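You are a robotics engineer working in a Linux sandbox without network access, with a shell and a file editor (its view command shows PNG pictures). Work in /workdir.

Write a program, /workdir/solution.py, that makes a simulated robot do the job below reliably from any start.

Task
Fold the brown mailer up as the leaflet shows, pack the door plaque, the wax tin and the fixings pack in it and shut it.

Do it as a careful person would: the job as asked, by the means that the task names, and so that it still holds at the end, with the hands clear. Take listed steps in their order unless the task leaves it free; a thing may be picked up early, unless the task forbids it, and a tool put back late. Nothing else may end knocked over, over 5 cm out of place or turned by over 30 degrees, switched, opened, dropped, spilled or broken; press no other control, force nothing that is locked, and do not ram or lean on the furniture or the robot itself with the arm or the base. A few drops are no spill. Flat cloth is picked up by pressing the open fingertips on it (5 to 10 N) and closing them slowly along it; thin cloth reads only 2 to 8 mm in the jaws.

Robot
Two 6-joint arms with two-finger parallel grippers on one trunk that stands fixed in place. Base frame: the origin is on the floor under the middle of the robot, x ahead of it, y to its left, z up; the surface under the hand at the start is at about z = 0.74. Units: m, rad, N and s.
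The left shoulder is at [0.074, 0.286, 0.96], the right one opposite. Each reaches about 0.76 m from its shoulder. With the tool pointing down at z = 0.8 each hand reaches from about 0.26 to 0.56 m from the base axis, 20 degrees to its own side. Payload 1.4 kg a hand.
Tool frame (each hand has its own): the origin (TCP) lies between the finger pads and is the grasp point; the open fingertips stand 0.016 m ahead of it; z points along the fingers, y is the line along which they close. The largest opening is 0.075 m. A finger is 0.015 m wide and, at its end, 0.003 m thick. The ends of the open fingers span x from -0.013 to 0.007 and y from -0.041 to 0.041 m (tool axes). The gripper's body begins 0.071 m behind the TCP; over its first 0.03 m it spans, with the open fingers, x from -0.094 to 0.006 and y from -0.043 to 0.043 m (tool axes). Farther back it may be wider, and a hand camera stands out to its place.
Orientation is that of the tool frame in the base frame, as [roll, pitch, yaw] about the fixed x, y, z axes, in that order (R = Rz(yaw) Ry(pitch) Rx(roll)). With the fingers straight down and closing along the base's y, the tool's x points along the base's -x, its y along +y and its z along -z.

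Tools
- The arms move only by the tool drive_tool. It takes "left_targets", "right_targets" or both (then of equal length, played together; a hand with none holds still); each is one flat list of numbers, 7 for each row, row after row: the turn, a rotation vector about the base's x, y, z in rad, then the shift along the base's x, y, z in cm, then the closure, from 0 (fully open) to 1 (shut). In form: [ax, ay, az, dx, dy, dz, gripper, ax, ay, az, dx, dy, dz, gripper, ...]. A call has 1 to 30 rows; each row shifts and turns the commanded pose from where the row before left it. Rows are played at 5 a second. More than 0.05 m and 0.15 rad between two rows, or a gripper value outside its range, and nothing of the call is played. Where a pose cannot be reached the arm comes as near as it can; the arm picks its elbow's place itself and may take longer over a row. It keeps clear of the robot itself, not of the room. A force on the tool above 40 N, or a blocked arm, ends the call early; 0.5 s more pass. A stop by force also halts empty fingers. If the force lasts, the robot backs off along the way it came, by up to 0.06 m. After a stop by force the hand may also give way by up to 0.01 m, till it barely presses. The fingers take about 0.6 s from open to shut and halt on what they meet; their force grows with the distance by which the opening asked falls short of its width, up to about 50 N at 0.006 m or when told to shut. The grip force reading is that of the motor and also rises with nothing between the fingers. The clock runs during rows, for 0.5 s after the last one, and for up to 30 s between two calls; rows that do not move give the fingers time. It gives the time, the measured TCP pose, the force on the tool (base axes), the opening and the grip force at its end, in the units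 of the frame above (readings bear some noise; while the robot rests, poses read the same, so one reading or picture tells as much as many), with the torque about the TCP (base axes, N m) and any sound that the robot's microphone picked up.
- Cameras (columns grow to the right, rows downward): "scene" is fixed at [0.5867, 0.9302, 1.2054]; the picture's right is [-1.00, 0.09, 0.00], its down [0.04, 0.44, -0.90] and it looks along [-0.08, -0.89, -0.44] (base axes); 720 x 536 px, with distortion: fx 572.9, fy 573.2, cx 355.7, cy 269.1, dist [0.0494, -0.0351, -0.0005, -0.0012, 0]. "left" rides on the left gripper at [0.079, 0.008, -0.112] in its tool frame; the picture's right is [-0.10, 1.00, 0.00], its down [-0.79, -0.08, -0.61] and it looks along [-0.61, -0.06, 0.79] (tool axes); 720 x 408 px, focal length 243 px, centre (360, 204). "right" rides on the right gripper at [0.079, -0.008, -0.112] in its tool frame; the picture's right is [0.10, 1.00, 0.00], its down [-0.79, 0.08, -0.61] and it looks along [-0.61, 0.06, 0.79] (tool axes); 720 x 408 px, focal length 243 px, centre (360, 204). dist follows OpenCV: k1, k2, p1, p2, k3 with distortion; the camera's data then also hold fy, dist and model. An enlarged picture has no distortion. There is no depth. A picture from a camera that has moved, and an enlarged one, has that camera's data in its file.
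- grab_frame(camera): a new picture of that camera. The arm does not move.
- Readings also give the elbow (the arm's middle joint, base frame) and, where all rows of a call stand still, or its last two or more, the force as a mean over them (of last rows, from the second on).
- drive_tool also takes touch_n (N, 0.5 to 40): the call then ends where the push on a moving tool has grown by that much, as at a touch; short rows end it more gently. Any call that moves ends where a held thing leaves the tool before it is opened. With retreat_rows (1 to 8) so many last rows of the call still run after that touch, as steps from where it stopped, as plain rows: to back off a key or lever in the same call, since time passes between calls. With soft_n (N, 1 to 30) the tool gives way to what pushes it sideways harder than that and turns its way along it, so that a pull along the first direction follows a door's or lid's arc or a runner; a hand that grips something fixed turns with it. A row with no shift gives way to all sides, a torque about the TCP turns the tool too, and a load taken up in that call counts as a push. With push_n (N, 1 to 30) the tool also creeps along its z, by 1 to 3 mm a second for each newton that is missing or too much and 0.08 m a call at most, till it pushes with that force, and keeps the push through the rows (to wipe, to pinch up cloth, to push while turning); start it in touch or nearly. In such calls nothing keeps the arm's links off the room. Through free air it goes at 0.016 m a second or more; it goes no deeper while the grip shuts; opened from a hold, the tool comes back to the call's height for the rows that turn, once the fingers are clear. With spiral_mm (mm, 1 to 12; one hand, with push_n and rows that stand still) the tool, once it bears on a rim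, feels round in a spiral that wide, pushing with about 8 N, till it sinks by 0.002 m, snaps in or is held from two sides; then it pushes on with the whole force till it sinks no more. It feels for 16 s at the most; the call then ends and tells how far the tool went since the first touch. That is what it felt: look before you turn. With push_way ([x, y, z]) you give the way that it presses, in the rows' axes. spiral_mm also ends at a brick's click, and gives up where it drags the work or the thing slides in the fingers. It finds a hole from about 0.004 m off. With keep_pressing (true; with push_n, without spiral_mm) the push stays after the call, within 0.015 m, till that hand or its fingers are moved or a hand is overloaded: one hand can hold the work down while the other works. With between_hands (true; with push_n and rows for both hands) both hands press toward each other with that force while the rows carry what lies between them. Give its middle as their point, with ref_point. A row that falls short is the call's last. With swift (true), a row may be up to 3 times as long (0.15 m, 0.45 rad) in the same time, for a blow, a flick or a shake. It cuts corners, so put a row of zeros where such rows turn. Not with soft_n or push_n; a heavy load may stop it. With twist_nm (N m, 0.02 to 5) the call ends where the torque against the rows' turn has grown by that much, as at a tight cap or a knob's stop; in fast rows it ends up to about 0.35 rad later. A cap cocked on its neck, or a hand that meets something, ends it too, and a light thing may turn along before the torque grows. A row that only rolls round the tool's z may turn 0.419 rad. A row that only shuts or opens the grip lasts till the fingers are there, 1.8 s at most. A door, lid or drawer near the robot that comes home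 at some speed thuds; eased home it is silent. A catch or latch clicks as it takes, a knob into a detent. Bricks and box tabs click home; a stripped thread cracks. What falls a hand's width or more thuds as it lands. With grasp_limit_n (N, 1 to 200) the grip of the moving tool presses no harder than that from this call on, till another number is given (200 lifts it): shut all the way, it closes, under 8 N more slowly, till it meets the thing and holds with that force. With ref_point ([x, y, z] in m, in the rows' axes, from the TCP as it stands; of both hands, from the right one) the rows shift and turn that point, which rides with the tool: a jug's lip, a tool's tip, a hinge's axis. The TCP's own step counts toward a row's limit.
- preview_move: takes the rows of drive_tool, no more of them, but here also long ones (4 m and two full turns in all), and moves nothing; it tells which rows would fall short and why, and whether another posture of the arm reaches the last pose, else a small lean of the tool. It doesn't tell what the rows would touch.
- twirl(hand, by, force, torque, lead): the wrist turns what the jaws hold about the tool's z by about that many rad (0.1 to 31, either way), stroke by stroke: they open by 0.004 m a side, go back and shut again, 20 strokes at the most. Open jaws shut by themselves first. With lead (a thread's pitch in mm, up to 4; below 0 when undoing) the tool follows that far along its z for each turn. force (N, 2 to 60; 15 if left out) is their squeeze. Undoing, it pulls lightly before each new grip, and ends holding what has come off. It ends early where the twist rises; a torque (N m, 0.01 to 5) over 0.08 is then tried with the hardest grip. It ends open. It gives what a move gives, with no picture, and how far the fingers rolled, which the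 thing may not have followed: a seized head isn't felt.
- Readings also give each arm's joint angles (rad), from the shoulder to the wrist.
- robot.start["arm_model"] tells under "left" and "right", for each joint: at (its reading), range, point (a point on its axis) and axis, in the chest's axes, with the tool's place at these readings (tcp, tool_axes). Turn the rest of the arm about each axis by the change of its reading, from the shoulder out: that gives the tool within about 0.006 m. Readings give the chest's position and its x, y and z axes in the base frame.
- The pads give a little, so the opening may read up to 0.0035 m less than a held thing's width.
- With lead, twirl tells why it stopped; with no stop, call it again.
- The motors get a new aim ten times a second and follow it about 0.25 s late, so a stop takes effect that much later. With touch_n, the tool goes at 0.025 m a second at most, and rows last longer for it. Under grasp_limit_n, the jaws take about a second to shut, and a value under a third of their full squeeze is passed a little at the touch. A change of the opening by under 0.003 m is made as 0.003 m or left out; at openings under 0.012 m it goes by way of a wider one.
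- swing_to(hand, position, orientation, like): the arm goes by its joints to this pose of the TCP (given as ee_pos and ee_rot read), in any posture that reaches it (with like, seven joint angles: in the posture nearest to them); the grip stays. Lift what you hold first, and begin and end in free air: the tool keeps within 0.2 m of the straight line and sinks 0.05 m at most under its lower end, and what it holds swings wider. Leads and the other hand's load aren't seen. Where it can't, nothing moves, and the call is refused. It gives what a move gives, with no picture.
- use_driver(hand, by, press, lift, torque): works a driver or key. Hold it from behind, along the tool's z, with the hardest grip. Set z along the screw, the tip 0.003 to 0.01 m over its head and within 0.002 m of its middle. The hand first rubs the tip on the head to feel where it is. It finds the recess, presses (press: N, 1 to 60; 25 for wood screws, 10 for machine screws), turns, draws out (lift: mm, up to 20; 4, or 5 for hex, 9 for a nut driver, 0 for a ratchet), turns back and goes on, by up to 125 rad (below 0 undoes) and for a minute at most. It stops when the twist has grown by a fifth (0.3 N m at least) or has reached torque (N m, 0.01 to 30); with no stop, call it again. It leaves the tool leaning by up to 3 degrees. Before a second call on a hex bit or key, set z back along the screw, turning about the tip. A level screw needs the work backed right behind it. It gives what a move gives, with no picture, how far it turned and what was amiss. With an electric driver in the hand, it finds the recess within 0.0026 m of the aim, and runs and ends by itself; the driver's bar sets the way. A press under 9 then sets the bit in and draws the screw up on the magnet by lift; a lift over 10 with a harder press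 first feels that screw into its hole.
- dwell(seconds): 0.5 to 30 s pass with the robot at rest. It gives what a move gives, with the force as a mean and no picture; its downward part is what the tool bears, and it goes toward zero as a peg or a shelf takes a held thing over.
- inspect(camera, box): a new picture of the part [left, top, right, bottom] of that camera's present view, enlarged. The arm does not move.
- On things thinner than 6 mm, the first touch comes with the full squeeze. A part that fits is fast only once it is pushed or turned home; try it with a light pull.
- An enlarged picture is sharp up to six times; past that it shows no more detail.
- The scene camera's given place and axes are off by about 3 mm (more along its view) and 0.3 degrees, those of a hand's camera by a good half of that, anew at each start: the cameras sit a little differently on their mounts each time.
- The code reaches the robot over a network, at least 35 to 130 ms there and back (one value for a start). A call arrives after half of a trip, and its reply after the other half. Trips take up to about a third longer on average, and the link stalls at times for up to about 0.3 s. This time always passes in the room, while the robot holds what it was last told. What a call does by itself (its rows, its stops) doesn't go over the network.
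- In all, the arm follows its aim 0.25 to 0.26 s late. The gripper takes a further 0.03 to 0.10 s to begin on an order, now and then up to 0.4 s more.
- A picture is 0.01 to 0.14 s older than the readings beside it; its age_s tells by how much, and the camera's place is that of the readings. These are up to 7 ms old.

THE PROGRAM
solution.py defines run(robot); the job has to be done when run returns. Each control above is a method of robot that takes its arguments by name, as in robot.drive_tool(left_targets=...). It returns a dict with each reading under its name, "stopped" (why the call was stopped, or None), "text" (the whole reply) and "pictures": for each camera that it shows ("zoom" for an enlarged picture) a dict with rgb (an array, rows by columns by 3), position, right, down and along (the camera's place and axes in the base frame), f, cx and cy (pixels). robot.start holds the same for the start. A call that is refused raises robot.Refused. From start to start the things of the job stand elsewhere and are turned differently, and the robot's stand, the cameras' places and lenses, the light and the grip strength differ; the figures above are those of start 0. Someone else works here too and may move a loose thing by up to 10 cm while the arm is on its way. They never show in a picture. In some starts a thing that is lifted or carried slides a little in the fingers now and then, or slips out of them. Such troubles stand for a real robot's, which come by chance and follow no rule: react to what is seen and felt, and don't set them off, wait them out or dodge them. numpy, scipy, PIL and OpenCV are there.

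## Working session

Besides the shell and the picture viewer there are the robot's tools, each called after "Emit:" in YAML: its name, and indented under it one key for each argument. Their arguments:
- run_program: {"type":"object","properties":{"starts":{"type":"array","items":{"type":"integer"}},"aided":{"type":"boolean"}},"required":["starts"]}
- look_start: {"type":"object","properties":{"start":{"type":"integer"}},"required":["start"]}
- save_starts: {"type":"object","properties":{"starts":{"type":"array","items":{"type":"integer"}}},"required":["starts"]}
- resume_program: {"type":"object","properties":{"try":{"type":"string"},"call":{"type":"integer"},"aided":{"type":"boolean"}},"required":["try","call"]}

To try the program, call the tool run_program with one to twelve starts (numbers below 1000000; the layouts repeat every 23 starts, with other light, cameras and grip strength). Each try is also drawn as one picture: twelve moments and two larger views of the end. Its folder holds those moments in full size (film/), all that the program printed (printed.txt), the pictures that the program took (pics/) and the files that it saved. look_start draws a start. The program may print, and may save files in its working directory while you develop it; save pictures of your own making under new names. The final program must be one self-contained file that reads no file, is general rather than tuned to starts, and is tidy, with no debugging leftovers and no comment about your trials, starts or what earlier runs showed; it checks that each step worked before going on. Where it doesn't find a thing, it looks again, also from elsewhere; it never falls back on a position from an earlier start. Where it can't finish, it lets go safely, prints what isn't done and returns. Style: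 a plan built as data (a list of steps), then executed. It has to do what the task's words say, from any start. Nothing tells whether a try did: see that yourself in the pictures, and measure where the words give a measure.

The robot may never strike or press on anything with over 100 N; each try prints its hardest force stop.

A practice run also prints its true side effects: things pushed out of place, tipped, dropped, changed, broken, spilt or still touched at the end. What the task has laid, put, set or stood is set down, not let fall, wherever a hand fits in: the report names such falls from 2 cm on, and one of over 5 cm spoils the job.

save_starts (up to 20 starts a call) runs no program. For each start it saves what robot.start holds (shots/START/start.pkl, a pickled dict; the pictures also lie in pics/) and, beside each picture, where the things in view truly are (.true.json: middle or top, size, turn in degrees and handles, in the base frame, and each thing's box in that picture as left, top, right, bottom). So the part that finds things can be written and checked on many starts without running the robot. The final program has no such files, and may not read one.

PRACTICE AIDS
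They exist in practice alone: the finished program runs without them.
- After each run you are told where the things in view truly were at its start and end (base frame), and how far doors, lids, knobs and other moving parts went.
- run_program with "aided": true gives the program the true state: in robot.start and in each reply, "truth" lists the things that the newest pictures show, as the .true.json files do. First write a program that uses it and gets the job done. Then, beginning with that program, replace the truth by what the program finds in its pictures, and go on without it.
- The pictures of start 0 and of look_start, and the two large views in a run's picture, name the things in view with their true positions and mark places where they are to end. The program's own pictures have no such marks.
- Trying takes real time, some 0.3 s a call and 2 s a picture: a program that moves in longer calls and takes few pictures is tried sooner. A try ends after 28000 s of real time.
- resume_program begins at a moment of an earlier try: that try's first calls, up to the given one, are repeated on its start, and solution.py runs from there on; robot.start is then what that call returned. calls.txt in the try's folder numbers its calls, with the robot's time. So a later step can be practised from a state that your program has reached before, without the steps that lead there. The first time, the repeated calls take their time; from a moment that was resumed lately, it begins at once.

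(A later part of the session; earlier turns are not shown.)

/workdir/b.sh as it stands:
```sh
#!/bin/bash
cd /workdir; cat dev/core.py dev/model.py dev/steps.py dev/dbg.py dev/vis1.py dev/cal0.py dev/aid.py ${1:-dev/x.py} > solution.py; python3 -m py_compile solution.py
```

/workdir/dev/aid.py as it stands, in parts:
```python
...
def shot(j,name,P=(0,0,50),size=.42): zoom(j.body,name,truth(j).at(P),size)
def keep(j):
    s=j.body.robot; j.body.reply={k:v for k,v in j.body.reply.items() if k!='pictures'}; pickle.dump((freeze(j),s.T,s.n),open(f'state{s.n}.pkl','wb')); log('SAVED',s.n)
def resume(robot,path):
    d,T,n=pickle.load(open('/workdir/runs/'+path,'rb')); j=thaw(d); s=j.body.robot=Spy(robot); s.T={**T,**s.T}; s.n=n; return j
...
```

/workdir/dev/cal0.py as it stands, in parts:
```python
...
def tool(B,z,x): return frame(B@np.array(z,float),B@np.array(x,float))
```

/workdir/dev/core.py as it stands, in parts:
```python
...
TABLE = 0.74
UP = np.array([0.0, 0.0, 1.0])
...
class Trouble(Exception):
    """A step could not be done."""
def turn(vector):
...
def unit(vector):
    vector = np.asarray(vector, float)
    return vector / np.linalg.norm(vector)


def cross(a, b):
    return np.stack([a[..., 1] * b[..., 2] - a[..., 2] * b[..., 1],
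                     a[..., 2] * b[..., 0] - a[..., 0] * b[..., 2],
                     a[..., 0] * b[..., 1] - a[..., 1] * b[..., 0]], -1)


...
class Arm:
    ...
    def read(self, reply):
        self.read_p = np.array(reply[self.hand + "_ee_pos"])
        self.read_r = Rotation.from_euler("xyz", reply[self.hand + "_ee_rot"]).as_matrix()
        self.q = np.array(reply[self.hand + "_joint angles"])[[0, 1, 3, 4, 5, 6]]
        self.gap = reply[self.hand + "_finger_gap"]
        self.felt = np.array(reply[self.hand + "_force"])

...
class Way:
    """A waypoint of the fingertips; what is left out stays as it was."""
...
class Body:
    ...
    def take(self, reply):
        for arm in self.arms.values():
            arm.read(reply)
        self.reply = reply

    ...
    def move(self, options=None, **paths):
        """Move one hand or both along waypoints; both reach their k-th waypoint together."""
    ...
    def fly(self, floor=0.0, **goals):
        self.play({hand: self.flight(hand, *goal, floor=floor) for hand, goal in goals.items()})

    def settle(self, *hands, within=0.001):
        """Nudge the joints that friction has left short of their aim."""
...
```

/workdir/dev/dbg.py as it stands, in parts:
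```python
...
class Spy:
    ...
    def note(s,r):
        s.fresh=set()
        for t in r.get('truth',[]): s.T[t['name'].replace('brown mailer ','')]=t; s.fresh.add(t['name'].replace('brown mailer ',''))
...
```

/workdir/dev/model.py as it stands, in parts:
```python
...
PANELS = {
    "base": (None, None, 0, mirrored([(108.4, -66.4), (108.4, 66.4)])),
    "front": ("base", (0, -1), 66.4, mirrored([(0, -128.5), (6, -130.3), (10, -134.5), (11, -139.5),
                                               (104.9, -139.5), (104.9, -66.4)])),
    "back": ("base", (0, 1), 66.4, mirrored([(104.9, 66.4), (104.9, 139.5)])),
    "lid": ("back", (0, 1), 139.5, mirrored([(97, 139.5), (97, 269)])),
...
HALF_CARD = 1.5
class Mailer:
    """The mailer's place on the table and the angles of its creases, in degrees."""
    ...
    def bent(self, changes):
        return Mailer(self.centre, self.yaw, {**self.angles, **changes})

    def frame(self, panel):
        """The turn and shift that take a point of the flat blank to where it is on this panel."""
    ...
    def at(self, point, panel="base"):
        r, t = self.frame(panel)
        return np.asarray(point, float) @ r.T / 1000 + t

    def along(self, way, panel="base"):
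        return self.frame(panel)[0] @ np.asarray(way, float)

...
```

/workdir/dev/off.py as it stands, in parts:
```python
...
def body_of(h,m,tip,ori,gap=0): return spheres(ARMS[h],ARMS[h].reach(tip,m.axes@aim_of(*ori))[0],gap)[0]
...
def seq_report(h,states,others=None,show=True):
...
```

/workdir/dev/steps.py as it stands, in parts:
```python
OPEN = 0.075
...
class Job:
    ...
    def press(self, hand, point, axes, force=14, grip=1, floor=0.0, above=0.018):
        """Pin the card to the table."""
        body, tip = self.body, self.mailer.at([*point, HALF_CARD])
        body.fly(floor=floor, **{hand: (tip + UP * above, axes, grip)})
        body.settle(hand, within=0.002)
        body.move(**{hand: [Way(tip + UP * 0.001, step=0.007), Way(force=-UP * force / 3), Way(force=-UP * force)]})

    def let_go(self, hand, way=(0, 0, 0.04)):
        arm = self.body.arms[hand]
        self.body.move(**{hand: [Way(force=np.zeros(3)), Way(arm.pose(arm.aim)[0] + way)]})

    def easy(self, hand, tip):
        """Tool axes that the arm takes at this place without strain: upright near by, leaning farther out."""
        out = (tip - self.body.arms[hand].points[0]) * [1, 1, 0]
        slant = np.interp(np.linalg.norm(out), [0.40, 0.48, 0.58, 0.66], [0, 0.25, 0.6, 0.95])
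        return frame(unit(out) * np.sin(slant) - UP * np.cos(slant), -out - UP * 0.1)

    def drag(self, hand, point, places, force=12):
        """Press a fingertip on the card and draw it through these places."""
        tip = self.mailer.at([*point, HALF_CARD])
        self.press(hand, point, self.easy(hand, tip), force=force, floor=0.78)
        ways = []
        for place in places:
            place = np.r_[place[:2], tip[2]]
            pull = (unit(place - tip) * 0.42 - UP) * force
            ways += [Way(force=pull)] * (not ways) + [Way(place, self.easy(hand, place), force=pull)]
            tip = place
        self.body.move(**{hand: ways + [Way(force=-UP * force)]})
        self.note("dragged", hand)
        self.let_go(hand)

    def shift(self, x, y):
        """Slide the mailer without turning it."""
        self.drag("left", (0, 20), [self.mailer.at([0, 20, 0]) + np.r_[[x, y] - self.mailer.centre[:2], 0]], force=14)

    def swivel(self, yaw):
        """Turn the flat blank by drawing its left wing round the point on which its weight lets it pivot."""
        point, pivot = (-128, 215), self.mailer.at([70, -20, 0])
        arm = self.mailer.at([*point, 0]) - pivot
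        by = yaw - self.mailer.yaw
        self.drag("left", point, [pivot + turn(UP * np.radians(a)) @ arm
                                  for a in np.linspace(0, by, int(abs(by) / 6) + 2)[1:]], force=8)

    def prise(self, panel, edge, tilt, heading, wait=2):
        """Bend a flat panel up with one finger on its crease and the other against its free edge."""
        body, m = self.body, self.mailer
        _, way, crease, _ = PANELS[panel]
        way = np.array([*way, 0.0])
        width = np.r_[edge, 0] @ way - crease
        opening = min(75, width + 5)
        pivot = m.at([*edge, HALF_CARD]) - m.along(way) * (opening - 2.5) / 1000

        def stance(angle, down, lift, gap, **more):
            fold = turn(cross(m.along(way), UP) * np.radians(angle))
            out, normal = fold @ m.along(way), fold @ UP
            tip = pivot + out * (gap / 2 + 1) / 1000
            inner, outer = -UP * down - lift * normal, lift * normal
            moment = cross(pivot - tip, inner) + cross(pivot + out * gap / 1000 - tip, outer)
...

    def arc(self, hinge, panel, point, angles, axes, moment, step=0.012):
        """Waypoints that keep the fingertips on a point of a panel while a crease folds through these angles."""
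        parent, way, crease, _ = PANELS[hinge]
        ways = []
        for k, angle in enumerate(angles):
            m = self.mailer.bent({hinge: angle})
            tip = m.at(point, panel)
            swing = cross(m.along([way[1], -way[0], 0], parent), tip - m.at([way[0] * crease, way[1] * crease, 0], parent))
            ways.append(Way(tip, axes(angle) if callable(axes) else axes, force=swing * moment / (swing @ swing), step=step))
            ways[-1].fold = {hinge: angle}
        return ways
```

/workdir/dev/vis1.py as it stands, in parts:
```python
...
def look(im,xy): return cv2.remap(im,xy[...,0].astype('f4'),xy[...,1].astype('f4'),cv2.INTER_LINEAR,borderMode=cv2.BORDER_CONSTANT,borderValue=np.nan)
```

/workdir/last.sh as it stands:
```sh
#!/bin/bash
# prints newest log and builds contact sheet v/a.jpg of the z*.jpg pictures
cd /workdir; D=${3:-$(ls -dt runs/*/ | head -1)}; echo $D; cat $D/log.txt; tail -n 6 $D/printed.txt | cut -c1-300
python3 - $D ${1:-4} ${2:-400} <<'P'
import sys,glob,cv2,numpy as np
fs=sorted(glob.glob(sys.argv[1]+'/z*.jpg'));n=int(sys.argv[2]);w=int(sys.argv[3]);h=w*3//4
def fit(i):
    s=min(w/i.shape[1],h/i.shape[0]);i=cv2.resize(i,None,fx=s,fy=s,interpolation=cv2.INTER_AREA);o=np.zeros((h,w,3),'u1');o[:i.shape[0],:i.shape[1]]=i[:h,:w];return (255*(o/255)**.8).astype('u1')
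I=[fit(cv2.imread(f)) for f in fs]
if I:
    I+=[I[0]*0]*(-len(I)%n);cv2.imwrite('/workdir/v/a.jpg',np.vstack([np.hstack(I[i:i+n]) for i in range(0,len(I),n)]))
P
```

```bash
cd /workdir && python3 - <<'E'
s=open('dev/steps.py').read()
a=s.index('    def drag('); b=s.index('    def arc(')
new='''    def drag(self, hand, point, places, force=12):
        """Press a fingertip on the card and draw it through these places."""
        tip = self.mailer.at([*point, HALF_CARD])
        self.press(hand, point, self.easy(hand, tip), force=force, floor=0.77)
        ways = []
        for place in places:
            place = np.r_[place[:2], tip[2]]
            pull = (unit(place - tip) * 0.45 - UP) * force
            ways += [Way(force=pull)] * (not ways) + [Way(place, self.easy(hand, place), force=pull, step=0.016)]
            tip = place
        self.body.move(**{hand: ways + [Way(force=-UP * force)]})
        self.note("dragged", hand)
        self.let_go(hand, (0, 0, 0.025))

    def shift(self, x, y):
        """Slide the flat blank without turning it; the card follows the finger only in part."""
        m = self.mailer
        way = np.r_[[x, y] - m.centre[:2], 0]
        way *= min(1.35, 0.17 / np.linalg.norm(way))
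        point = np.array([-20, 30]) - (m.axes.T @ way)[:2] * 150
        self.drag("left", point, [m.at([*point, 0]) + way], force=12)

    def swivel(self, by):
        """Turn the flat blank by drawing its left wing round the point on which its weight lets it pivot."""
        m = self.mailer
        point, pivot = ((-108, 243) if by > 0 else (-145, 205)), m.at([90, -40, 0])
        arm = m.at([*point, 0]) - pivot
        by = np.clip(by * 1.35, -12, 22)
        self.drag("left", point, [pivot + turn(UP * np.radians(a)) @ arm for a in np.linspace(0, by, 4)[1:]], force=8)

    def lay_out(self, x, y, yaw):
        for _ in range(20):
            self.look()
            m = self.mailer
            by = yaw - m.yaw
            goal = np.array([np.interp(m.yaw, [-60, -35], [0.35, x + 0.01]), np.interp(m.yaw, [-60, -35], [0.29, y])]) if abs(by) > 3 else np.array([x, y])
            off = np.linalg.norm(goal - m.centre[:2])
            if off > (0.045 if abs(by) > 3 else 0.008):
                self.shift(*goal)
            elif abs(by) > 3:
                self.swivel(by)
            else:
                return

    def fork(self, angle, lid=0.0, u=-40):
        """The open left hand with its far finger against the edge of the tuck, and higher up behind it."""
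        m = self.mailer.bent({"back": angle, "lid": lid})
        if angle < 90:
            finger = m.at([u, 336, 0], "tuck") - UP * np.interp(angle, [0, 45, 90], [0.0012, 0.003, 0.03])
        else:
            finger = m.at([u, 306, -HALF_CARD], "tuck")
        dip, tilt = (np.interp(angle, [15, 35, 65, 100, 142], v) for v in ([90, 80, 55, 55, 65], [6, 6, 0, 0, 0]))
        axes = turn(m.along([-np.radians(tilt), 0, 0])) @ m.tool(0, dip, 0)
        across = axes[:, 1] * np.sign(axes[:, 1] @ m.along([0, 1, 0]))
        squeeze = np.interp(angle, [0, 30, 60, 90], [4, 3.5, 2, 0])
        force = m.along([0, -squeeze, 1.3 * min(angle / 3, 1)], "back")
        tip = finger - across * OPEN / 2
        return Way(tip, axes, force=np.r_[force, cross(finger - tip, force)], step=np.interp(angle, [1, 4, 20], [0.0006, 0.002, 0.012]))

    def raise_back(self):
        body, m = self.body, self.mailer
        self.press("right", (50, -60), m.tool(92, 34, -90), force=14, floor=0.80)
        self.note("hold", "right")
        first, out = self.fork(0), m.along([0, 0.005, 0])
        body.fly(floor=0.79, left=(first.tip + out + UP * 0.012, first.axes, 0))
        body.settle("left")
        body.move(left=[Way(first.tip + out, step=0.003), Way(force=-UP * 1.5), Way(force=-UP * 0.5)])
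        self.note("down", "left")
        body.move(left=[Way(first.tip, force=first.force / 2, step=0.003), first, Way()])
        self.note("in", "left")
        for angles in ((1, 3, 6), (10, 15, 22, 30), (38, 45, 52, 60), (70, 80, 89, 100), (110, 120, 130, 142)):
            body.move(left=[self.fork(a, min(a / 2, 4)) for a in angles])
            self.note(f"up{angles[-1]}", "left")
        body.take(body.robot.dwell(seconds=8))
        self.note("held", "left", "right")
        shot(self, "top")
        ways = [self.fork(a) for a in (130, 115, 100, 90, 75)]
        for way in ways:
            way.force = np.zeros(3)
        body.move(left=ways + [Way(ways[-1].tip + m.along([-0.04, 0, 0.05]))])
        self.note("free", "left")

'''
open('dev/steps.py','w').write(s[:a]+new+s[b:])
E
cat > dev/x.py <<'E'
def run(robot):
    j=resume(robot,'032_start8/state31.pkl'); b=j.body; b.worst=0
    j.lay_out(.39,.20,-18); keep(j)
    j.raise_back(); shot(j,'end'); keep(j)
E
./b.sh
```

```text
(no output)
```

Emit:
resume_program:
  try: "032_start8"
  call: 31
  aided: true

```text
start 8: the program ran to its end; ended at 202 s after 72 calls; force stops 0; side effects: mailer is still touched; picture: runs/034_start8/film.png
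truly, at the start (base frame, m): brown mailer middle [0.376, 0.112, 0.741], turned -59.0 degrees; door plaque middle [0.474, -0.234, 0.765], turned 93.0 degrees; brown mailer inside top [0.38, 0.114, 0.743], turned -59.0 degrees; wax tin middle [0.394, -0.234, 0.765], turned 90.0 degrees; fixings pack middle [0.314, -0.234, 0.765], turned 85.0 degrees; order board middle [0.394, -0.234, 0.748], turned 90.0 degrees; brown mailer front wall middle [0.288, 0.059, 0.741], turned to 0.0 degrees (shut 90.0, open 0.0); brown mailer right front ear middle [0.359, -0.056, 0.741], turned to -0.0 degrees (shut 90.0, open 0.0); brown mailer left front ear middle [0.22, 0.175, 0.741], turned to -0.0 degrees (shut 90.0, open 0.0); brown mailer right outer wall middle [0.451, -0.012, 0.741], turned to 0.0 degrees (shut 90.0, open 0.0); brown mailer back wall middle [0.465, 0.165, 0.741], turned to -0.0 degrees (shut 90.0, open 0.0); brown mailer left outer wall middle [0.301, 0.236, 0.741], turned to 0.0 degrees (shut 90.0, open 0.0); brown mailer right wall top middle [0.472, -0.046, 0.741], turned to 0.0 degrees (shut 90.0, open 0.0); brown mailer left wall top middle [0.281, 0.27, 0.741], turned to 0.0 degrees (shut 90.0, open 0.0); brown mailer right back ear middle [0.533, 0.049, 0.741], turned to 0.0 degrees (shut 90.0, open 0.0); brown mailer right inner wall middle [0.492, -0.08, 0.741], turned to 0.0 degrees (shut 90.0, open 0.0)
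truly, at the end (base frame, m): brown mailer middle [0.386, 0.195, 0.742], turned -18.0 degrees; door plaque middle [0.474, -0.234, 0.765], turned 93.0 degrees; brown mailer inside top [0.388, 0.199, 0.743], turned -18.0 degrees; fixings pack middle [0.314, -0.234, 0.765], turned 85.0 degrees; brown mailer front wall middle [0.355, 0.097, 0.742], turned to 1.2 degrees (shut 90.0, open 0.0); brown mailer right front ear middle [0.484, 0.058, 0.742], turned to 0.0 degrees (shut 90.0, open 0.0); brown mailer right outer wall middle [0.525, 0.152, 0.742], turned to 0.1 degrees (shut 90.0, open 0.0); brown mailer right wall top middle [0.563, 0.14, 0.742], turned to -0.0 degrees (shut 90.0, open 0.0); brown mailer back wall middle [0.417, 0.294, 0.742], turned to -0.4 degrees (shut 90.0, open 0.0); brown mailer left front ear middle [0.227, 0.139, 0.742], turned to 0.1 degrees (shut 90.0, open 0.0); brown mailer right inner wall middle [0.6, 0.128, 0.742], turned to -0.0 degrees (shut 90.0, open 0.0); brown mailer right back ear middle [0.546, 0.252, 0.742], turned to 0.5 degrees (shut 90.0, open 0.0); brown mailer left outer wall middle [0.248, 0.239, 0.742], turned to 0.0 degrees (shut 90.0, open 0.0); brown mailer left wall top middle [0.21, 0.251, 0.742], turned to -0.0 degrees (shut 90.0, open 0.0); brown mailer left back ear middle [0.288, 0.333, 0.742], turned to 0.4 degrees (shut 90.0, open 0.0); brown mailer lid middle [0.448, 0.39, 0.742], turned to 0.3 degrees (shut 90.0, open 0.0)
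truly, parts that move: brown mailer front wall turns from 90 (shut) to 0 (open) degrees: 0 at the start, 0 to 3.2 on the way, 1.2 at the end; brown mailer right front ear turns from 90 (shut) to 0 (open) degrees: -0 at the start, -0 to -0 on the way, 0 at the end; brown mailer left front ear turns from 90 (shut) to 0 (open) degrees: -0 at the start, -0 to 0.1 on the way, 0.1 at the end; brown mailer right outer wall turns from 90 (shut) to 0 (open) degrees: 0 at the start, 0 to 0.6 on the way, 0.1 at the end; brown mailer back wall turns from 90 (shut) to 0 (open) degrees: -0 at the start, -0.4 to 14.3 on the way, -0.4 at the end; brown mailer left outer wall turns from 90 (shut) to 0 (open) degrees: 0 at the start, 0 to 0 on the way, 0 at the end; brown mailer right wall top turns from 90 (shut) to 0 (open) degrees: 0 at the start, 0 to 0 on the way, -0 at the end; brown mailer left wall top turns from 90 (shut) to 0 (open) degrees: 0 at the start, 0 to 0 on the way, -0 at the end
```

```bash
cd /workdir && ./last.sh 2 500
```

```text
runs/034_start8/
#36 t69 dragged L[-40,42,0] e[4,2,-1] F[2,0,11] |  | 358,230,-61.1  
#43 t78 dragged L[-31,36,1] e[0,4,-1] F[1,1,11] |  | 351,289,-62.5  
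#50 t90 dragged L[-120,235,4] e[3,10,2] F[1,3,8] |  | 314,289,-46.0  
#56 t100 dragged L[-11,29,0] e[-5,-2,-2] F[-3,0,13] |  | 377,242,-46.5  
#62 t110 dragged L[-120,237,3] e[2,3,1] F[0,1,9] |  | 336,225,-30.0  
#68 t121 dragged L[-20,27,0] e[-9,-3,-2] F[-1,-1,13] |  | 401,201,-29.9  
#75 t132 dragged L[-116,240,2] e[2,3,0] F[1,0,9] |  | 374,182,-18.0  
#80 t141 dragged L[-19,35,0] e[-2,-4,-1] F[-1,-2,14] |  | 387,195,-18.0  
SAVED 81
#87 t155 hold R[45,-64,-7] e[-5,-3,-9] F[0,-2,15] |  | 387,196,-18.0  
#92 t163 down L[-38,302,5] e[1,-1,2] F[-1,-1,4] gap74.8 |  | 387,196,-18.0  
#93 t164 in L[-39,297,5] e[1,-1,2] F[1,6,2] gap75.0 |  | 387,196,-18.0  
#94 t170 up6 L[-39,295,40] e[1,-1,-1] F[0,4,-1] gap75.0 | back=4 lid=4 tuck=1 | 387,195,-18.0  
#95 t174 up30 L[-41,257,146] e[-2,2,-2] F[2,6,0] gap75.0 | front=3 back=14 lid=15 tuck=6 | 386,195,-18.0 tilt3 
#96 t177 up60 L[-47,135,222] e[-9,-17,-6] F[0,1,2] gap74.8 | front=1 | 386,195,-17.8  
#97 t181 up100 L[-39,-28,232] e[0,-6,-2] F[0,0,0] gap74.8 | front=1 | 386,195,-17.8  
#98 t185 up142 L[-43,-167,134] e[-2,-2,-5] F[0,1,-1] gap74.8 | front=1 | 386,195,-17.5  
#99 t194 held L[-40,-169,135] e[0,-4,-5] F[-1,1,0] gap74.8 R[44,-64,-8] e[-7,-4,-10] F[-1,-2,14] | front=1 | 386,195,-17.5  
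#102 t202 free L[-75,97,289] e[3,-2,0] F[0,-1,-1] gap74.8 | front=1 | 386,195,-17.4  
SAVED 103
```

View /workdir/runs/034_start8/film.png

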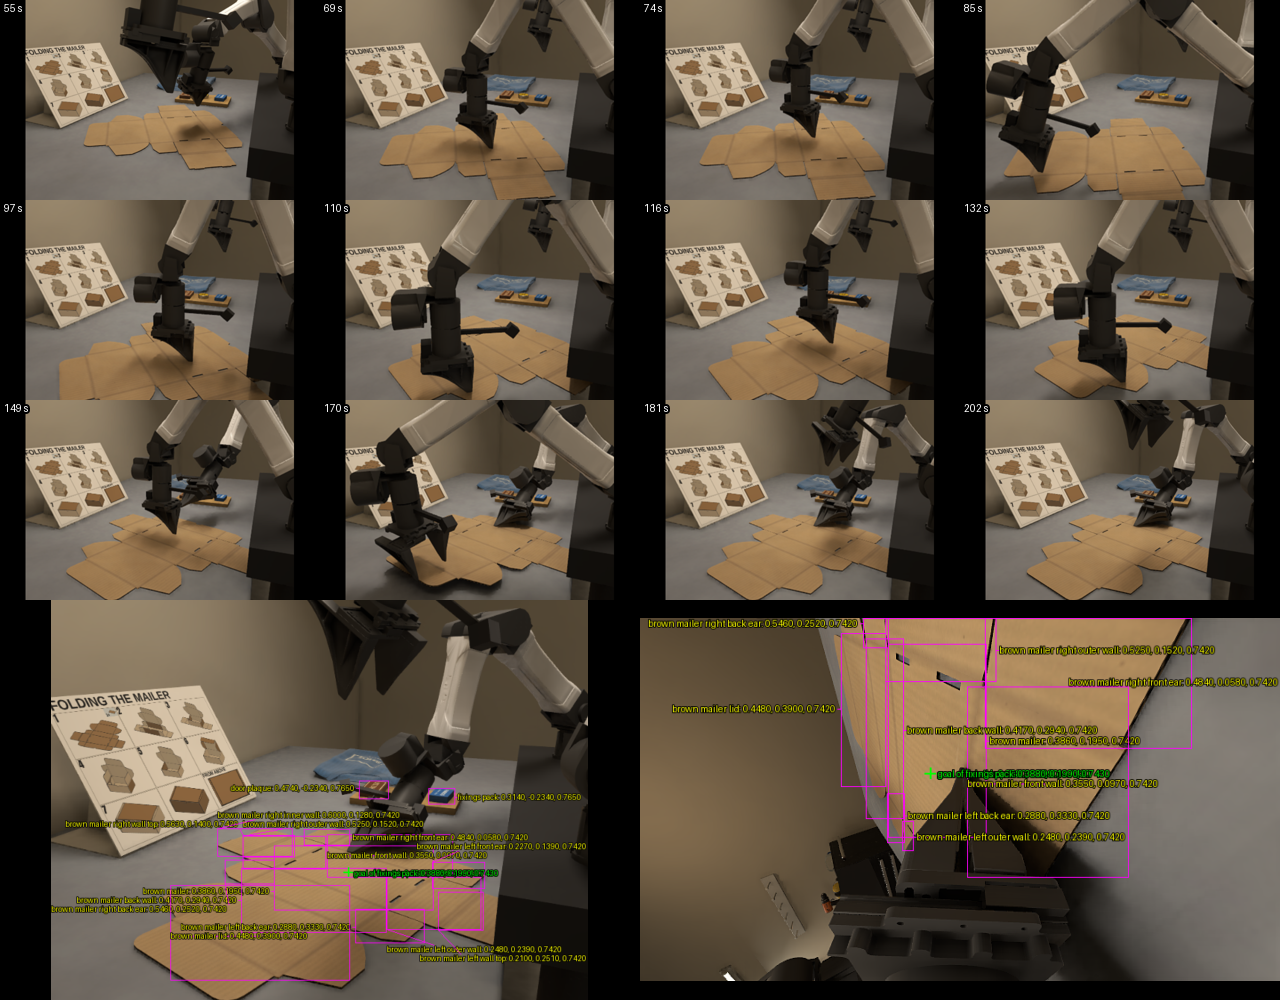

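```bash
cd /workdir
python3 - <<'E'
s=open('dev/steps.py').read()
a=s.index('    def fork('); b=s.index('    def arc(')
new='''    def prise(self, hand, hinge, panel, point, shares, top, squeeze=4.0, lift=1.3):
        """Bend flat card up by its free edge with the pad of an open finger, and let the creases take a set."""
        body, m = self.body, self.mailer
        out = m.along([*PANELS[hinge][1], 0])
        inward = (m.at([*point, 0]) - body.arms[hand].points[0]) * [-1, -1, 0]
        axes = frame(-UP - 0.1 * out, cross(out, UP) * np.sign(cross(out, UP) @ inward))
        across = axes[:, 1] * np.sign(axes[:, 1] @ out) * OPEN / 2

        def stance(angle, part=1.0):
            bent = m.bent({name: angle * share for name, share in shares.items()})
            finger = bent.at([*point, -1.2], panel)
            chord = unit(finger - m.at([*np.multiply(PANELS[hinge][1], PANELS[hinge][2]), 0]))
            force = (cross(cross(out, UP), chord) * lift * min(angle / 5, 1) - chord * squeeze) * part
            return Way(finger - across, axes, force=np.r_[force, cross(across, force)],
                       step=np.interp(angle, [1, 5, 20], [0.0006, 0.002, 0.008]))

        first = stance(0)
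        body.fly(floor=0.79, **{hand: (first.tip + out * 0.006 + UP * 0.012, axes, 0)})
        body.settle(hand)
        body.move(**{hand: [Way(first.tip + out * 0.006, step=0.003), Way(force=-UP * 1.5), Way(force=-UP * 0.5),
                            Way(first.tip, force=first.force / 2, step=0.003), first, Way()]})
        self.note("in", hand)
        body.move(**{hand: [stance(a) for a in (1, 4, 8, top / 2, top * 0.75, top)]})
        self.note("up", hand)
        body.take(self.body.robot.dwell(seconds=6))
        self.note("held", hand)
        rest = stance(top * 0.6, 0)
        body.move(**{hand: [stance(top * 0.7, 0.7), rest, Way(rest.tip + out * 0.01), Way(rest.tip + out * 0.01 + UP * 0.04)]})
        self.note("free", hand)

    def raise_back(self):
        body, m = self.body, self.mailer
        self.press("right", (50, -25), m.tool(92, 36, -90), force=14, floor=0.80)
        self.note("hold", "right")
        self.prise("left", "back", "tuck", (-40, 336), {"back": 0.42, "lid": 0.42, "tuck": 0.16}, 34)
        self.look()
        keep(self)

    def fold_back(self):
        body, m = self.body, self.mailer
        keys = np.array([(-10, 14, -90), (-35, 25, -90), (-65, 52, -50)])

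        def axes(angle):
            return m.tool(*[np.interp(angle, [10, 85, 135], column) for column in keys.T])

        start = m.angles["back"]
        body.fly(floor=0.86, left=(m.at([-112, 305, -14], "tuck"), axes(start), 1))
        body.move(left=[Way(m.at([-72, 305, -14], "tuck"))])
        self.note("under", "left")
        shot(self, "under", (-50, 280, 50), 0.3)
        self.mailer = m.bent({"lid": m.angles["lid"] + 6, "tuck": m.angles["tuck"] + 1})
        for angles in ((start, start + 10, 35, 50), (65, 80, 95), (110, 123, 135)):
            body.move(left=self.arc("back", "tuck", (-72, 305, -5), angles, axes, 0.3))
            self.note(f"up{angles[-1]}", "left")
        body.take(body.robot.dwell(seconds=8))
        self.note("held", "left", "right")
        shot(self, "top")
        self.mailer = m
        body.move(left=self.arc("back", "tuck", (-72, 305, -5), (120, 105, 90, 72), axes, 0, step=0.02))
        self.note("free", "left")

'''
open('dev/steps.py','w').write(s[:a]+new+s[b:])
E
cat > dev/x.py <<'E'
def run(robot):
    j=resume(robot,'034_start8/state81.pkl'); b=j.body; b.worst=0
    j.raise_back(); j.fold_back(); shot(j,'end'); keep(j)
E
./b.sh
```

```text
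(no output)
```

Emit:
resume_program:
  try: "034_start8"
  call: 81
  aided: true

```text
start 8: the program ran to its end; ended at 214 s after 23 calls; force stops 0; side effects: mailer is still touched; picture: runs/035_start8/film.png
truly, at the start (base frame, m): brown mailer middle [0.376, 0.112, 0.741], turned -59.0 degrees; door plaque middle [0.474, -0.234, 0.765], turned 93.0 degrees; brown mailer inside top [0.38, 0.114, 0.743], turned -59.0 degrees; wax tin middle [0.394, -0.234, 0.765], turned 90.0 degrees; fixings pack middle [0.314, -0.234, 0.765], turned 85.0 degrees; order board middle [0.394, -0.234, 0.748], turned 90.0 degrees; brown mailer front wall middle [0.288, 0.059, 0.741], turned to 0.0 degrees (shut 90.0, open 0.0); brown mailer right front ear middle [0.359, -0.056, 0.741], turned to -0.0 degrees (shut 90.0, open 0.0); brown mailer left front ear middle [0.22, 0.175, 0.741], turned to -0.0 degrees (shut 90.0, open 0.0); brown mailer right outer wall middle [0.451, -0.012, 0.741], turned to 0.0 degrees (shut 90.0, open 0.0); brown mailer back wall middle [0.465, 0.165, 0.741], turned to -0.0 degrees (shut 90.0, open 0.0); brown mailer left outer wall middle [0.301, 0.236, 0.741], turned to 0.0 degrees (shut 90.0, open 0.0); brown mailer right wall top middle [0.472, -0.046, 0.741], turned to 0.0 degrees (shut 90.0, open 0.0); brown mailer left wall top middle [0.281, 0.27, 0.741], turned to 0.0 degrees (shut 90.0, open 0.0); brown mailer right back ear middle [0.533, 0.049, 0.741], turned to 0.0 degrees (shut 90.0, open 0.0); brown mailer right inner wall middle [0.492, -0.08, 0.741], turned to 0.0 degrees (shut 90.0, open 0.0)
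truly, at the end (base frame, m): brown mailer middle [0.387, 0.196, 0.741], turned -18.0 degrees; door plaque middle [0.474, -0.234, 0.765], turned 93.0 degrees; brown mailer inside top [0.388, 0.2, 0.743], turned -18.0 degrees; fixings pack middle [0.314, -0.234, 0.765], turned 85.0 degrees; brown mailer front wall middle [0.355, 0.098, 0.742], turned to 0.4 degrees (shut 90.0, open 0.0); brown mailer right outer wall middle [0.525, 0.151, 0.742], turned to 0.0 degrees (shut 90.0, open 0.0); brown mailer right front ear middle [0.484, 0.057, 0.742], turned to 0.0 degrees (shut 90.0, open 0.0); brown mailer right wall top middle [0.563, 0.139, 0.742], turned to -0.0 degrees (shut 90.0, open 0.0); brown mailer back wall middle [0.419, 0.294, 0.742], turned to 0.2 degrees (shut 90.0, open 0.0); brown mailer right back ear middle [0.547, 0.251, 0.742], turned to 0.0 degrees (shut 90.0, open 0.0); brown mailer right inner wall middle [0.6, 0.126, 0.742], turned to -0.0 degrees (shut 90.0, open 0.0); brown mailer left front ear middle [0.227, 0.141, 0.742], turned to 0.0 degrees (shut 90.0, open 0.0); brown mailer left outer wall middle [0.249, 0.241, 0.742], turned to 0.0 degrees (shut 90.0, open 0.0); brown mailer left back ear middle [0.29, 0.334, 0.742], turned to 0.0 degrees (shut 90.0, open 0.0); brown mailer left lid wing middle [0.332, 0.429, 0.742], turned to 1.3 degrees (shut 90.0, open 0.0); brown mailer left wall top middle [0.211, 0.253, 0.742], turned to -0.0 degrees (shut 90.0, open 0.0)
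truly, parts that move: brown mailer front wall turns from 90 (shut) to 0 (open) degrees: 0 at the start, 0 to 0.4 on the way, 0.4 at the end; brown mailer right front ear turns from 90 (shut) to 0 (open) degrees: -0 at the start, -0 to -0 on the way, 0 at the end; brown mailer left front ear turns from 90 (shut) to 0 (open) degrees: -0 at the start, -0 to 0.1 on the way, 0 at the end; brown mailer right outer wall turns from 90 (shut) to 0 (open) degrees: 0 at the start, 0 to 0 on the way, 0 at the end; brown mailer back wall turns from 90 (shut) to 0 (open) degrees: -0 at the start, -0 to 13.3 on the way, 0.2 at the end; brown mailer left outer wall turns from 90 (shut) to 0 (open) degrees: 0 at the start, 0 to 0 on the way, 0 at the end; brown mailer right wall top turns from 90 (shut) to 0 (open) degrees: 0 at the start, 0 to 0 on the way, -0 at the end; brown mailer left wall top turns from 90 (shut) to 0 (open) degrees: 0 at the start, 0 to 0 on the way, -0 at the end
```

```bash
cd /workdir && ./last.sh 3 420
```

```text
runs/035_start8/
#85 t154 hold R[45,-32,-7] e[-5,-6,-10] F[-2,-4,16] |  | 387,196,-18.0  
#90 t162 in L[-40,298,4] e[0,0,2] F[2,4,2] gap75.0 |  | 387,196,-18.0  
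#92 t169 up L[-40,269,117] e[-1,1,-3] F[0,5,0] gap75.0 | back=13 lid=14 tuck=5 | 387,196,-18.0  
#93 t176 held L[-40,269,118] e[-1,0,-2] F[-1,5,0] gap75.0 | back=13 lid=14 tuck=5 | 387,196,-18.0  
#94 t179 free L[-41,296,113] e[-2,-1,-2] F[1,0,-1] gap74.8 | LW=1 | 387,196,-18.0  
SAVED 94
#96 t187 under L[-81,319,29] e[-9,14,43] F[-10,0,18] | LW=1 | 387,196,-18.0  
#98 t192 up50 L[-71,205,190] e[1,-6,0] F[-1,1,-1] | LW=1 | 387,196,-18.0  
#99 t196 up95 L[-73,30,237] e[-1,-3,1] F[1,2,0] |  | 387,196,-18.0  
#100 t200 up135 L[-77,-114,155] e[-5,-3,-5] F[-1,1,0] |  | 387,196,-18.0  
#101 t209 held L[-73,-114,155] e[-1,-3,-4] F[-1,-1,0] R[45,-30,-6] e[-6,-4,-9] F[-1,-3,16] |  | 387,196,-18.0  
#103 t213 free L[-73,145,221] e[-1,0,-4] F[0,-2,1] | LW=1 | 387,196,-18.0  
SAVED 104
```

View /workdir/v/a.jpg

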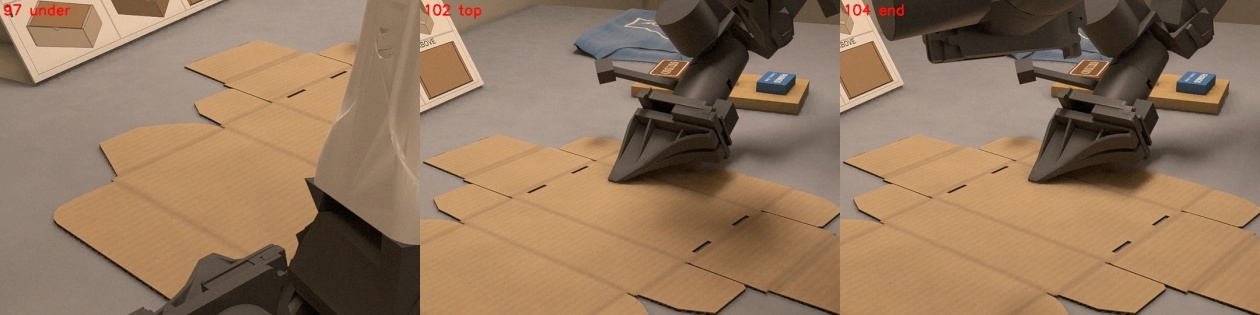

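```bash
cd /workdir
python3 - <<'E'
s=open('dev/steps.py').read()
a=s.index('    def prise('); b=s.index('    def fold_back(')
new='''    def prise(self, hand, panel, point, bends, squeeze=6.5, lift=1.0):
        """Bend flat card up by its free edge with the tip of an open finger, till a crease takes a set.

        bends gives for each crease on the way its angle where it is about to yield, and at the top.
        """
        body, m = self.body, self.mailer
        _, way, crease, _ = PANELS[next(iter(bends))]
        out, root = m.along([*way, 0]), m.at([*np.add(point, np.multiply(way, crease - np.dot(way, point))), 0])
        side = cross(out, UP)
        axes = frame(-UP - 0.1 * out, side * np.sign(side @ (body.arms[hand].points[0] - root)))
        across = axes[:, 1] * np.sign(axes[:, 1] @ out) * OPEN / 2

        def stance(part, effort=1.0):
            bent = m.bent({name: np.interp(part, [0, 1, 2], [0, *angles]) for name, angles in bends.items()})
            finger = bent.at([*point, -1.2], panel)
            chord = unit(finger - root)
            force = (cross(side, chord) * lift * min(part, 1) - chord * squeeze) * effort
            return Way(finger - across, axes, force=np.r_[force, cross(across, force)],
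                       step=np.interp(part, [0.04, 0.2, 0.6], [0.0008, 0.003, 0.008]))

        first = stance(0)
        body.fly(floor=0.79, **{hand: (first.tip + out * 0.006 + UP * 0.012, axes, 0)})
        body.settle(hand)
        body.move(**{hand: [Way(first.tip + out * 0.006, step=0.003), Way(force=-UP * 1.5), Way(force=-UP * 0.5),
                            Way(first.tip, force=first.force / 2, step=0.003), first, Way()]})
        self.note("in", hand)
        body.move(**{hand: [stance(part) for part in (0.04, 0.2, 0.6, 1)]})
        self.note("yield", hand)
        body.move(**{hand: [stance(part) for part in (1.5, 2)]})
        self.note("up", hand)
        body.take(self.body.robot.dwell(seconds=4))
        self.note("held", hand)
        rest = stance(0.4, 0)
        body.move(**{hand: [stance(1), stance(0.6), rest, Way(rest.tip + out * 0.015), Way(rest.tip + out * 0.015 + UP * 0.06)]})
        self.note("free", hand)

    def raise_back(self):
        body, m = self.body, self.mailer
        self.press("right", (40, -25), m.tool(92, 36, -90), force=16, floor=0.80)
        self.note("hold", "right")
        self.prise("left", "tuck", (-40, 336), {"back": (10, 9), "lid": (13, 29), "tuck": (4, 6)})
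        self.look()
        keep(self)

'''
s=s[:a]+new+s[b:]
s=s.replace("keys = np.array([(-10, 14, -90),","keys = np.array([(-10, 26, -90),").replace("[-112, 305, -14]","[-107, 305, -12]").replace("[-72, 305, -14]","[-72, 305, -12]")
s=s.replace('''"lid": m.angles["lid"] + 6, "tuck": m.angles["tuck"] + 1''','''"lid": m.angles["lid"] + 11, "tuck": m.angles["tuck"] + 2''').replace("(start, start + 10, 35, 50)","(start + 4, start + 14, 35, 50)")
s=s.replace('''        start = m.angles["back"]
''','''        start = m.angles["back"]
        if m.at([0, 305, 0], "tuck")[2] < TABLE + 0.016:
            raise Trouble("the lid lies flat")
''')
open('dev/steps.py','w').write(s)
E
./b.sh
```

```text
(no output)
```

Emit:
resume_program:
  try: "034_start8"
  call: 81
  aided: true

```text
start 8: the program ran to its end; ended at 214 s after 25 calls; force stops 0; side effects: mailer is still touched; picture: runs/036_start8/film.png
truly, at the start (base frame, m): brown mailer middle [0.376, 0.112, 0.741], turned -59.0 degrees; door plaque middle [0.474, -0.234, 0.765], turned 93.0 degrees; brown mailer inside top [0.38, 0.114, 0.743], turned -59.0 degrees; wax tin middle [0.394, -0.234, 0.765], turned 90.0 degrees; fixings pack middle [0.314, -0.234, 0.765], turned 85.0 degrees; order board middle [0.394, -0.234, 0.748], turned 90.0 degrees; brown mailer front wall middle [0.288, 0.059, 0.741], turned to 0.0 degrees (shut 90.0, open 0.0); brown mailer right front ear middle [0.359, -0.056, 0.741], turned to -0.0 degrees (shut 90.0, open 0.0); brown mailer left front ear middle [0.22, 0.175, 0.741], turned to -0.0 degrees (shut 90.0, open 0.0); brown mailer right outer wall middle [0.451, -0.012, 0.741], turned to 0.0 degrees (shut 90.0, open 0.0); brown mailer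 back wall middle [0.465, 0.165, 0.741], turned to -0.0 degrees (shut 90.0, open 0.0); brown mailer left outer wall middle [0.301, 0.236, 0.741], turned to 0.0 degrees (shut 90.0, open 0.0); brown mailer right wall top middle [0.472, -0.046, 0.741], turned to 0.0 degrees (shut 90.0, open 0.0); brown mailer left wall top middle [0.281, 0.27, 0.741], turned to 0.0 degrees (shut 90.0, open 0.0); brown mailer right back ear middle [0.533, 0.049, 0.741], turned to 0.0 degrees (shut 90.0, open 0.0); brown mailer right inner wall middle [0.492, -0.08, 0.741], turned to 0.0 degrees (shut 90.0, open 0.0)
truly, at the end (base frame, m): brown mailer middle [0.39, 0.187, 0.741], turned -11.0 degrees; door plaque middle [0.474, -0.234, 0.765], turned 93.0 degrees; brown mailer inside top [0.39, 0.191, 0.743], turned -11.0 degrees; fixings pack middle [0.314, -0.234, 0.765], turned 85.0 degrees; brown mailer front wall middle [0.37, 0.087, 0.742], turned to 0.1 degrees (shut 90.0, open 0.0); brown mailer tuck flap middle [0.413, 0.305, 0.969], turned to 0.1 degrees (shut 90.0, open 0.0); brown mailer right front ear middle [0.502, 0.061, 0.742], turned to 0.0 degrees (shut 90.0, open 0.0); brown mailer right outer wall middle [0.532, 0.159, 0.742], turned to 0.0 degrees (shut 90.0, open 0.0); brown mailer left lid wing middle [0.288, 0.316, 0.873], turned to 0.0 degrees (shut 90.0, open 0.0); brown mailer back wall middle [0.406, 0.268, 0.775], turned to 65.5 degrees (shut 90.0, open 0.0); brown mailer lid middle [0.41, 0.291, 0.872], turned to 16.5 degrees (shut 90.0, open 0.0); brown mailer right wall top middle [0.571, 0.151, 0.742], turned to 0.0 degrees (shut 90.0, open 0.0); brown mailer right back ear middle [0.538, 0.241, 0.774], turned to 0.0 degrees (shut 90.0, open 0.0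); brown mailer left front ear middle [0.237, 0.114, 0.742], turned to 0.1 degrees (shut 90.0, open 0.0); brown mailer right inner wall middle [0.609, 0.144, 0.742], turned to -0.0 degrees (shut 90.0, open 0.0); brown mailer left outer wall middle [0.247, 0.216, 0.742], turned to 0.3 degrees (shut 90.0, open 0.0)
truly, parts that move: brown mailer front wall turns from 90 (shut) to 0 (open) degrees: 0 at the start, 0 to 0.1 on the way, 0.1 at the end; brown mailer right front ear turns from 90 (shut) to 0 (open) degrees: -0 at the start, -0 to -0 on the way, 0 at the end; brown mailer left front ear turns from 90 (shut) to 0 (open) degrees: -0 at the start, -0 to 0.1 on the way, 0.1 at the end; brown mailer right outer wall turns from 90 (shut) to 0 (open) degrees: 0 at the start, 0 to 0 on the way, 0 at the end; brown mailer back wall turns from 90 (shut) to 0 (open) degrees: -0 at the start, -0 to 119.3 on the way, 65.5 at the end; brown mailer left outer wall turns from 90 (shut) to 0 (open) degrees: 0 at the start, 0 to 0.3 on the way, 0.3 at the end; brown mailer right wall top turns from 90 (shut) to 0 (open) degrees: 0 at the start, 0 to 0 on the way, 0 at the end; brown mailer left wall top turns from 90 (shut) to 0 (open) degrees: 0 at the start, 0 to 0 on the way, 0 at the end
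```

```bash
cd /workdir && ./last.sh 3 420
```

```text
runs/036_start8/
#87 t155 hold R[35,-31,-7] e[-5,-5,-10] F[0,-2,17] |  | 387,196,-18.0  
#92 t163 in L[-38,297,5] e[1,-1,3] F[1,8,2] gap75.0 |  | 387,196,-18.0  
#93 t168 yield L[-39,279,93] e[1,0,-4] F[1,6,1] gap75.0 | back=9 lid=12 tuck=5 | 387,196,-18.0  
#94 t171 up L[-40,252,136] e[0,0,-4] F[2,7,2] gap75.0 | back=7 lid=29 tuck=7 | 387,195,-18.0  
#95 t175 held L[-41,248,137] e[-1,-4,-3] F[2,6,2] gap75.0 | back=4 lid=34 tuck=7 | 387,195,-18.0  
#96 t180 free L[-42,313,99] e[-2,2,-2] F[1,0,0] gap74.8 | lid=10 | 387,195,-18.0  
SAVED 96
#98 t187 under L[-73,299,12] e[-1,-6,-4] F[0,0,0] | lid=10 | 387,195,-18.0  
#100 t192 up50 L[-76,167,209] e[-1,-2,-2] F[1,3,0] | back=42 lid=34 tuck=2 | 388,196,-19.0  
#101 t197 up95 L[-73,-10,223] e[0,1,0] F[-1,2,0] | back=87 lid=33 tuck=2 | 388,196,-19.0  
   !#102 the right forearm leant on something, up to 32 N hardest press of base, trunk or arm so far: 31 N ['the right forearm leant on something, up to 32 N', 'hardest press of base, trunk or arm so far'] None
#102 t201 up135 L[-73,-112,159] e[20,6,35] F[-6,19,27] | back=119 lid=30 tuck=-13 | 390,188,-11.0  
#103 t209 held L[-73,-112,158] e[20,5,35] F[-6,18,26] R[31,-29,-8] e[-1,-6,-10] F[0,5,25] | back=119 lid=30 tuck=-13 | 390,187,-11.0  
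   !#105 the right forearm leant on something, up to 29 N hardest press of base, trunk or arm so far: 31 N ['the right forearm leant on something, up to 29 N', 'hardest press of base, trunk or arm so far'] None
#105 t214 free L[-63,134,228] e[-2,1,-4] F[-1,-1,0] | back=66 lid=16 | 390,187,-11.0  
SAVED 106
```

View /workdir/v/a.jpg

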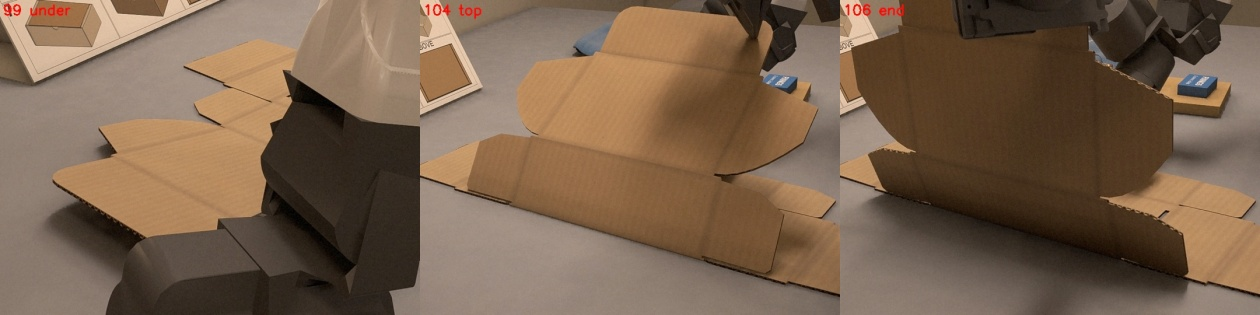

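```bash
cd /workdir
cat > o1.py <<'E'
exec(open('dev/off.py').read())
m=Mailer((.39,.20),-18)
for hp,hold in(([40,-45,1.5],(92,32,-90)),([60,-40,1.5],(100,32,-90)),([40,-35,1.5],(92,33,-90))):
  print(hp,hold); seq_report('right',[(k,k.at(hp),k.tool(*hold),0,('base',)) for a,l in((95,34),(138,16),(138,22)) for k in[m.bent({'back':a,'lid':l})]])
H=body_of('right',m,m.at([40,-45,1.5]),(92,32,-90))
A=(48,65,90,115,138)
for u in(-40,0):
 for K in ([(-65,32,-90),(-65,65,-60)],[(-75,35,-90),(-75,70,-90)],[(-55,30,-90),(-55,60,-90)]):
  print(u,K); seq_report('left',[(k,k.at([u,130,-3],'back'),k.tool(*[np.interp(a,[60,138],c) for c in zip(*K)]),0,('back',)) for a in A for k in[m.bent({'back':a,'lid':16})]],H)
E
python3 o1.py | cut -c1-150
```

```text
[40, -45, 1.5] (92, 32, -90)
    0 [ 0.8  1.   1.9 -0.8  1.2 -1.8] {'front': 6, 'table': 9, 'base': 11, 'joint5': 18}
    1 [ 0.8  1.   1.9 -0.8  1.2 -1.8] {'front': 6, 'table': 9, 'base': 11, 'lid': 14}
    2 [ 0.8  1.   1.9 -0.8  1.2 -1.8] {'lid': 1, 'tuck': 1, 'front': 6, 'table': 9}
[60, -40, 1.5] (100, 32, -90)
    0 [ 0.8  1.   1.8 -0.6  1.  -2. ] {'front': 6, 'joint5': 8, 'table': 9, 'base': 11}
    1 [ 0.8  1.   1.8 -0.6  1.  -2. ] {'front': 6, 'joint5': 8, 'table': 9, 'base': 11}
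    2 [ 0.8  1.   1.8 -0.6  1.  -2. ] {'lid': -1, 'tuck': 0, 'front': 6, 'joint5': 8}
[40, -35, 1.5] (92, 33, -90)
    0 [ 0.9  1.   1.9 -0.7  1.2 -1.8] {'table': 9, 'front': 9, 'base': 11, 'joint5': 18}
    1 [ 0.9  1.   1.9 -0.7  1.2 -1.8] {'lid': 8, 'table': 9, 'front': 9, 'base': 11}
    2 [ 0.9  1.   1.9 -0.7  1.2 -1.8] {'tuck': -9, 'lid': -4, 'table': 9, 'front': 9}
-40 [(-65, 32, -90), (-65, 65, -60)]
    0 [-0.5  0.9  1.6  1.1  0.6 -0.6] {'lid': -2, 'back': 8, 'left wing': 13}
    1 [-0.4  0.8  1.7  1.   0.7 -0.5] {'lid': 1, 'back': 10}
    2 [-0.3  0.6  1.9  0.8  0.8 -0.5] {'lid': 4, 'back': 11}
    3 [-0.1  0.5  2.   0.7  1.  -0.4] {'lid': 6, 'back': 11}
    4 [ 0.   0.4  2.1  0.6  1.1 -0.4] {'lid': 7, 'back': 12}
-40 [(-75, 35, -90), (-75, 70, -90)]
    0 [-0.4  1.   1.4  1.3  0.7 -0.7] {'lid': -1, 'back': 9, 'joint3': 18}
    1 [-0.4  0.9  1.5  1.2  0.8 -0.6] {'lid': 2, 'back': 10}
    2 [-0.3  0.7  1.7  1.   0.9 -0.4] {'lid': 3, 'back': 11}
    3 [-0.1  0.6  1.9  0.8  1.  -0.2] {'lid': 4, 'back': 11}
    4 [ 0.   0.5  2.   0.7  1.2 -0. ] {'lid': 5, 'back': 12}
-40 [(-55, 30, -90), (-55, 60, -90)]
    0 [-0.5  0.9  1.8  0.9  0.6 -0.4] {'lid': -2, 'back': 7, 'left wing': 7}
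    1 [-0.5  0.8  1.9  0.8  0.6 -0.3] {'lid': 0, 'back': 8}
    2 [-0.4  0.6  2.   0.6  0.7 -0.1] {'lid': 2, 'back': 10}
    3 [-0.2  0.5  2.1  0.5  0.9  0.1] {'lid': 3, 'back': 11}
    4 [-0.1  0.4  2.2  0.4  1.1  0.2] {'lid': 4, 'back': 11}
0 [(-65, 32, -90), (-65, 65, -60)]
    0 [-0.4  1.   1.4  1.1  0.6 -0.5] {'lid': -2, 'back': 8, 'left wing': 11}
    1 [-0.4  0.9  1.5  1.   0.6 -0.4] {'lid': 1, 'back': 10}
    2 [-0.2  0.7  1.7  0.8  0.8 -0.4] {'lid': 4, 'back': 11}
    3 [-0.1  0.6  1.8  0.7  1.  -0.3] {'lid': 6, 'back': 11}
    4 [ 0.   0.5  1.9  0.6  1.1 -0.3] {'lid': 7, 'back': 12}
0 [(-75, 35, -90), (-75, 70, -90)]
    0 [-0.4  1.1  1.2  1.3  0.7 -0.6] {'lid': -1, 'back': 9, 'joint3': 14}
    1 [-0.3  1.   1.3  1.3  0.7 -0.6] {'lid': 2, 'back': 10, 'joint3': 20}
    2 [-0.2  0.8  1.6  1.   0.9 -0.3] {'lid': 3, 'back': 11}
    3 [-0.1  0.7  1.7  0.8  1.  -0.1] {'lid': 4, 'back': 11}
    4 [0.1 0.6 1.8 0.7 1.2 0. ] {'lid': 5, 'back': 12}
0 [(-55, 30, -90), (-55, 60, -90)]
    0 [-0.4  0.9  1.6  0.8  0.5 -0.3] {'left wing': -6, 'lid': -2, 'back': 7}
    1 [-0.4  0.8  1.7  0.7  0.6 -0.2] {'lid': 0, 'back': 8, 'left wing': 15}
    2 [-0.3  0.7  1.9  0.6  0.7 -0. ] {'lid': 2, 'back': 10}
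    3 [-0.2  0.6  2.   0.5  0.9  0.2] {'lid': 3, 'back': 11}
    4 [-0.1  0.5  2.   0.5  1.1  0.3] {'lid': 4, 'back': 11}
```

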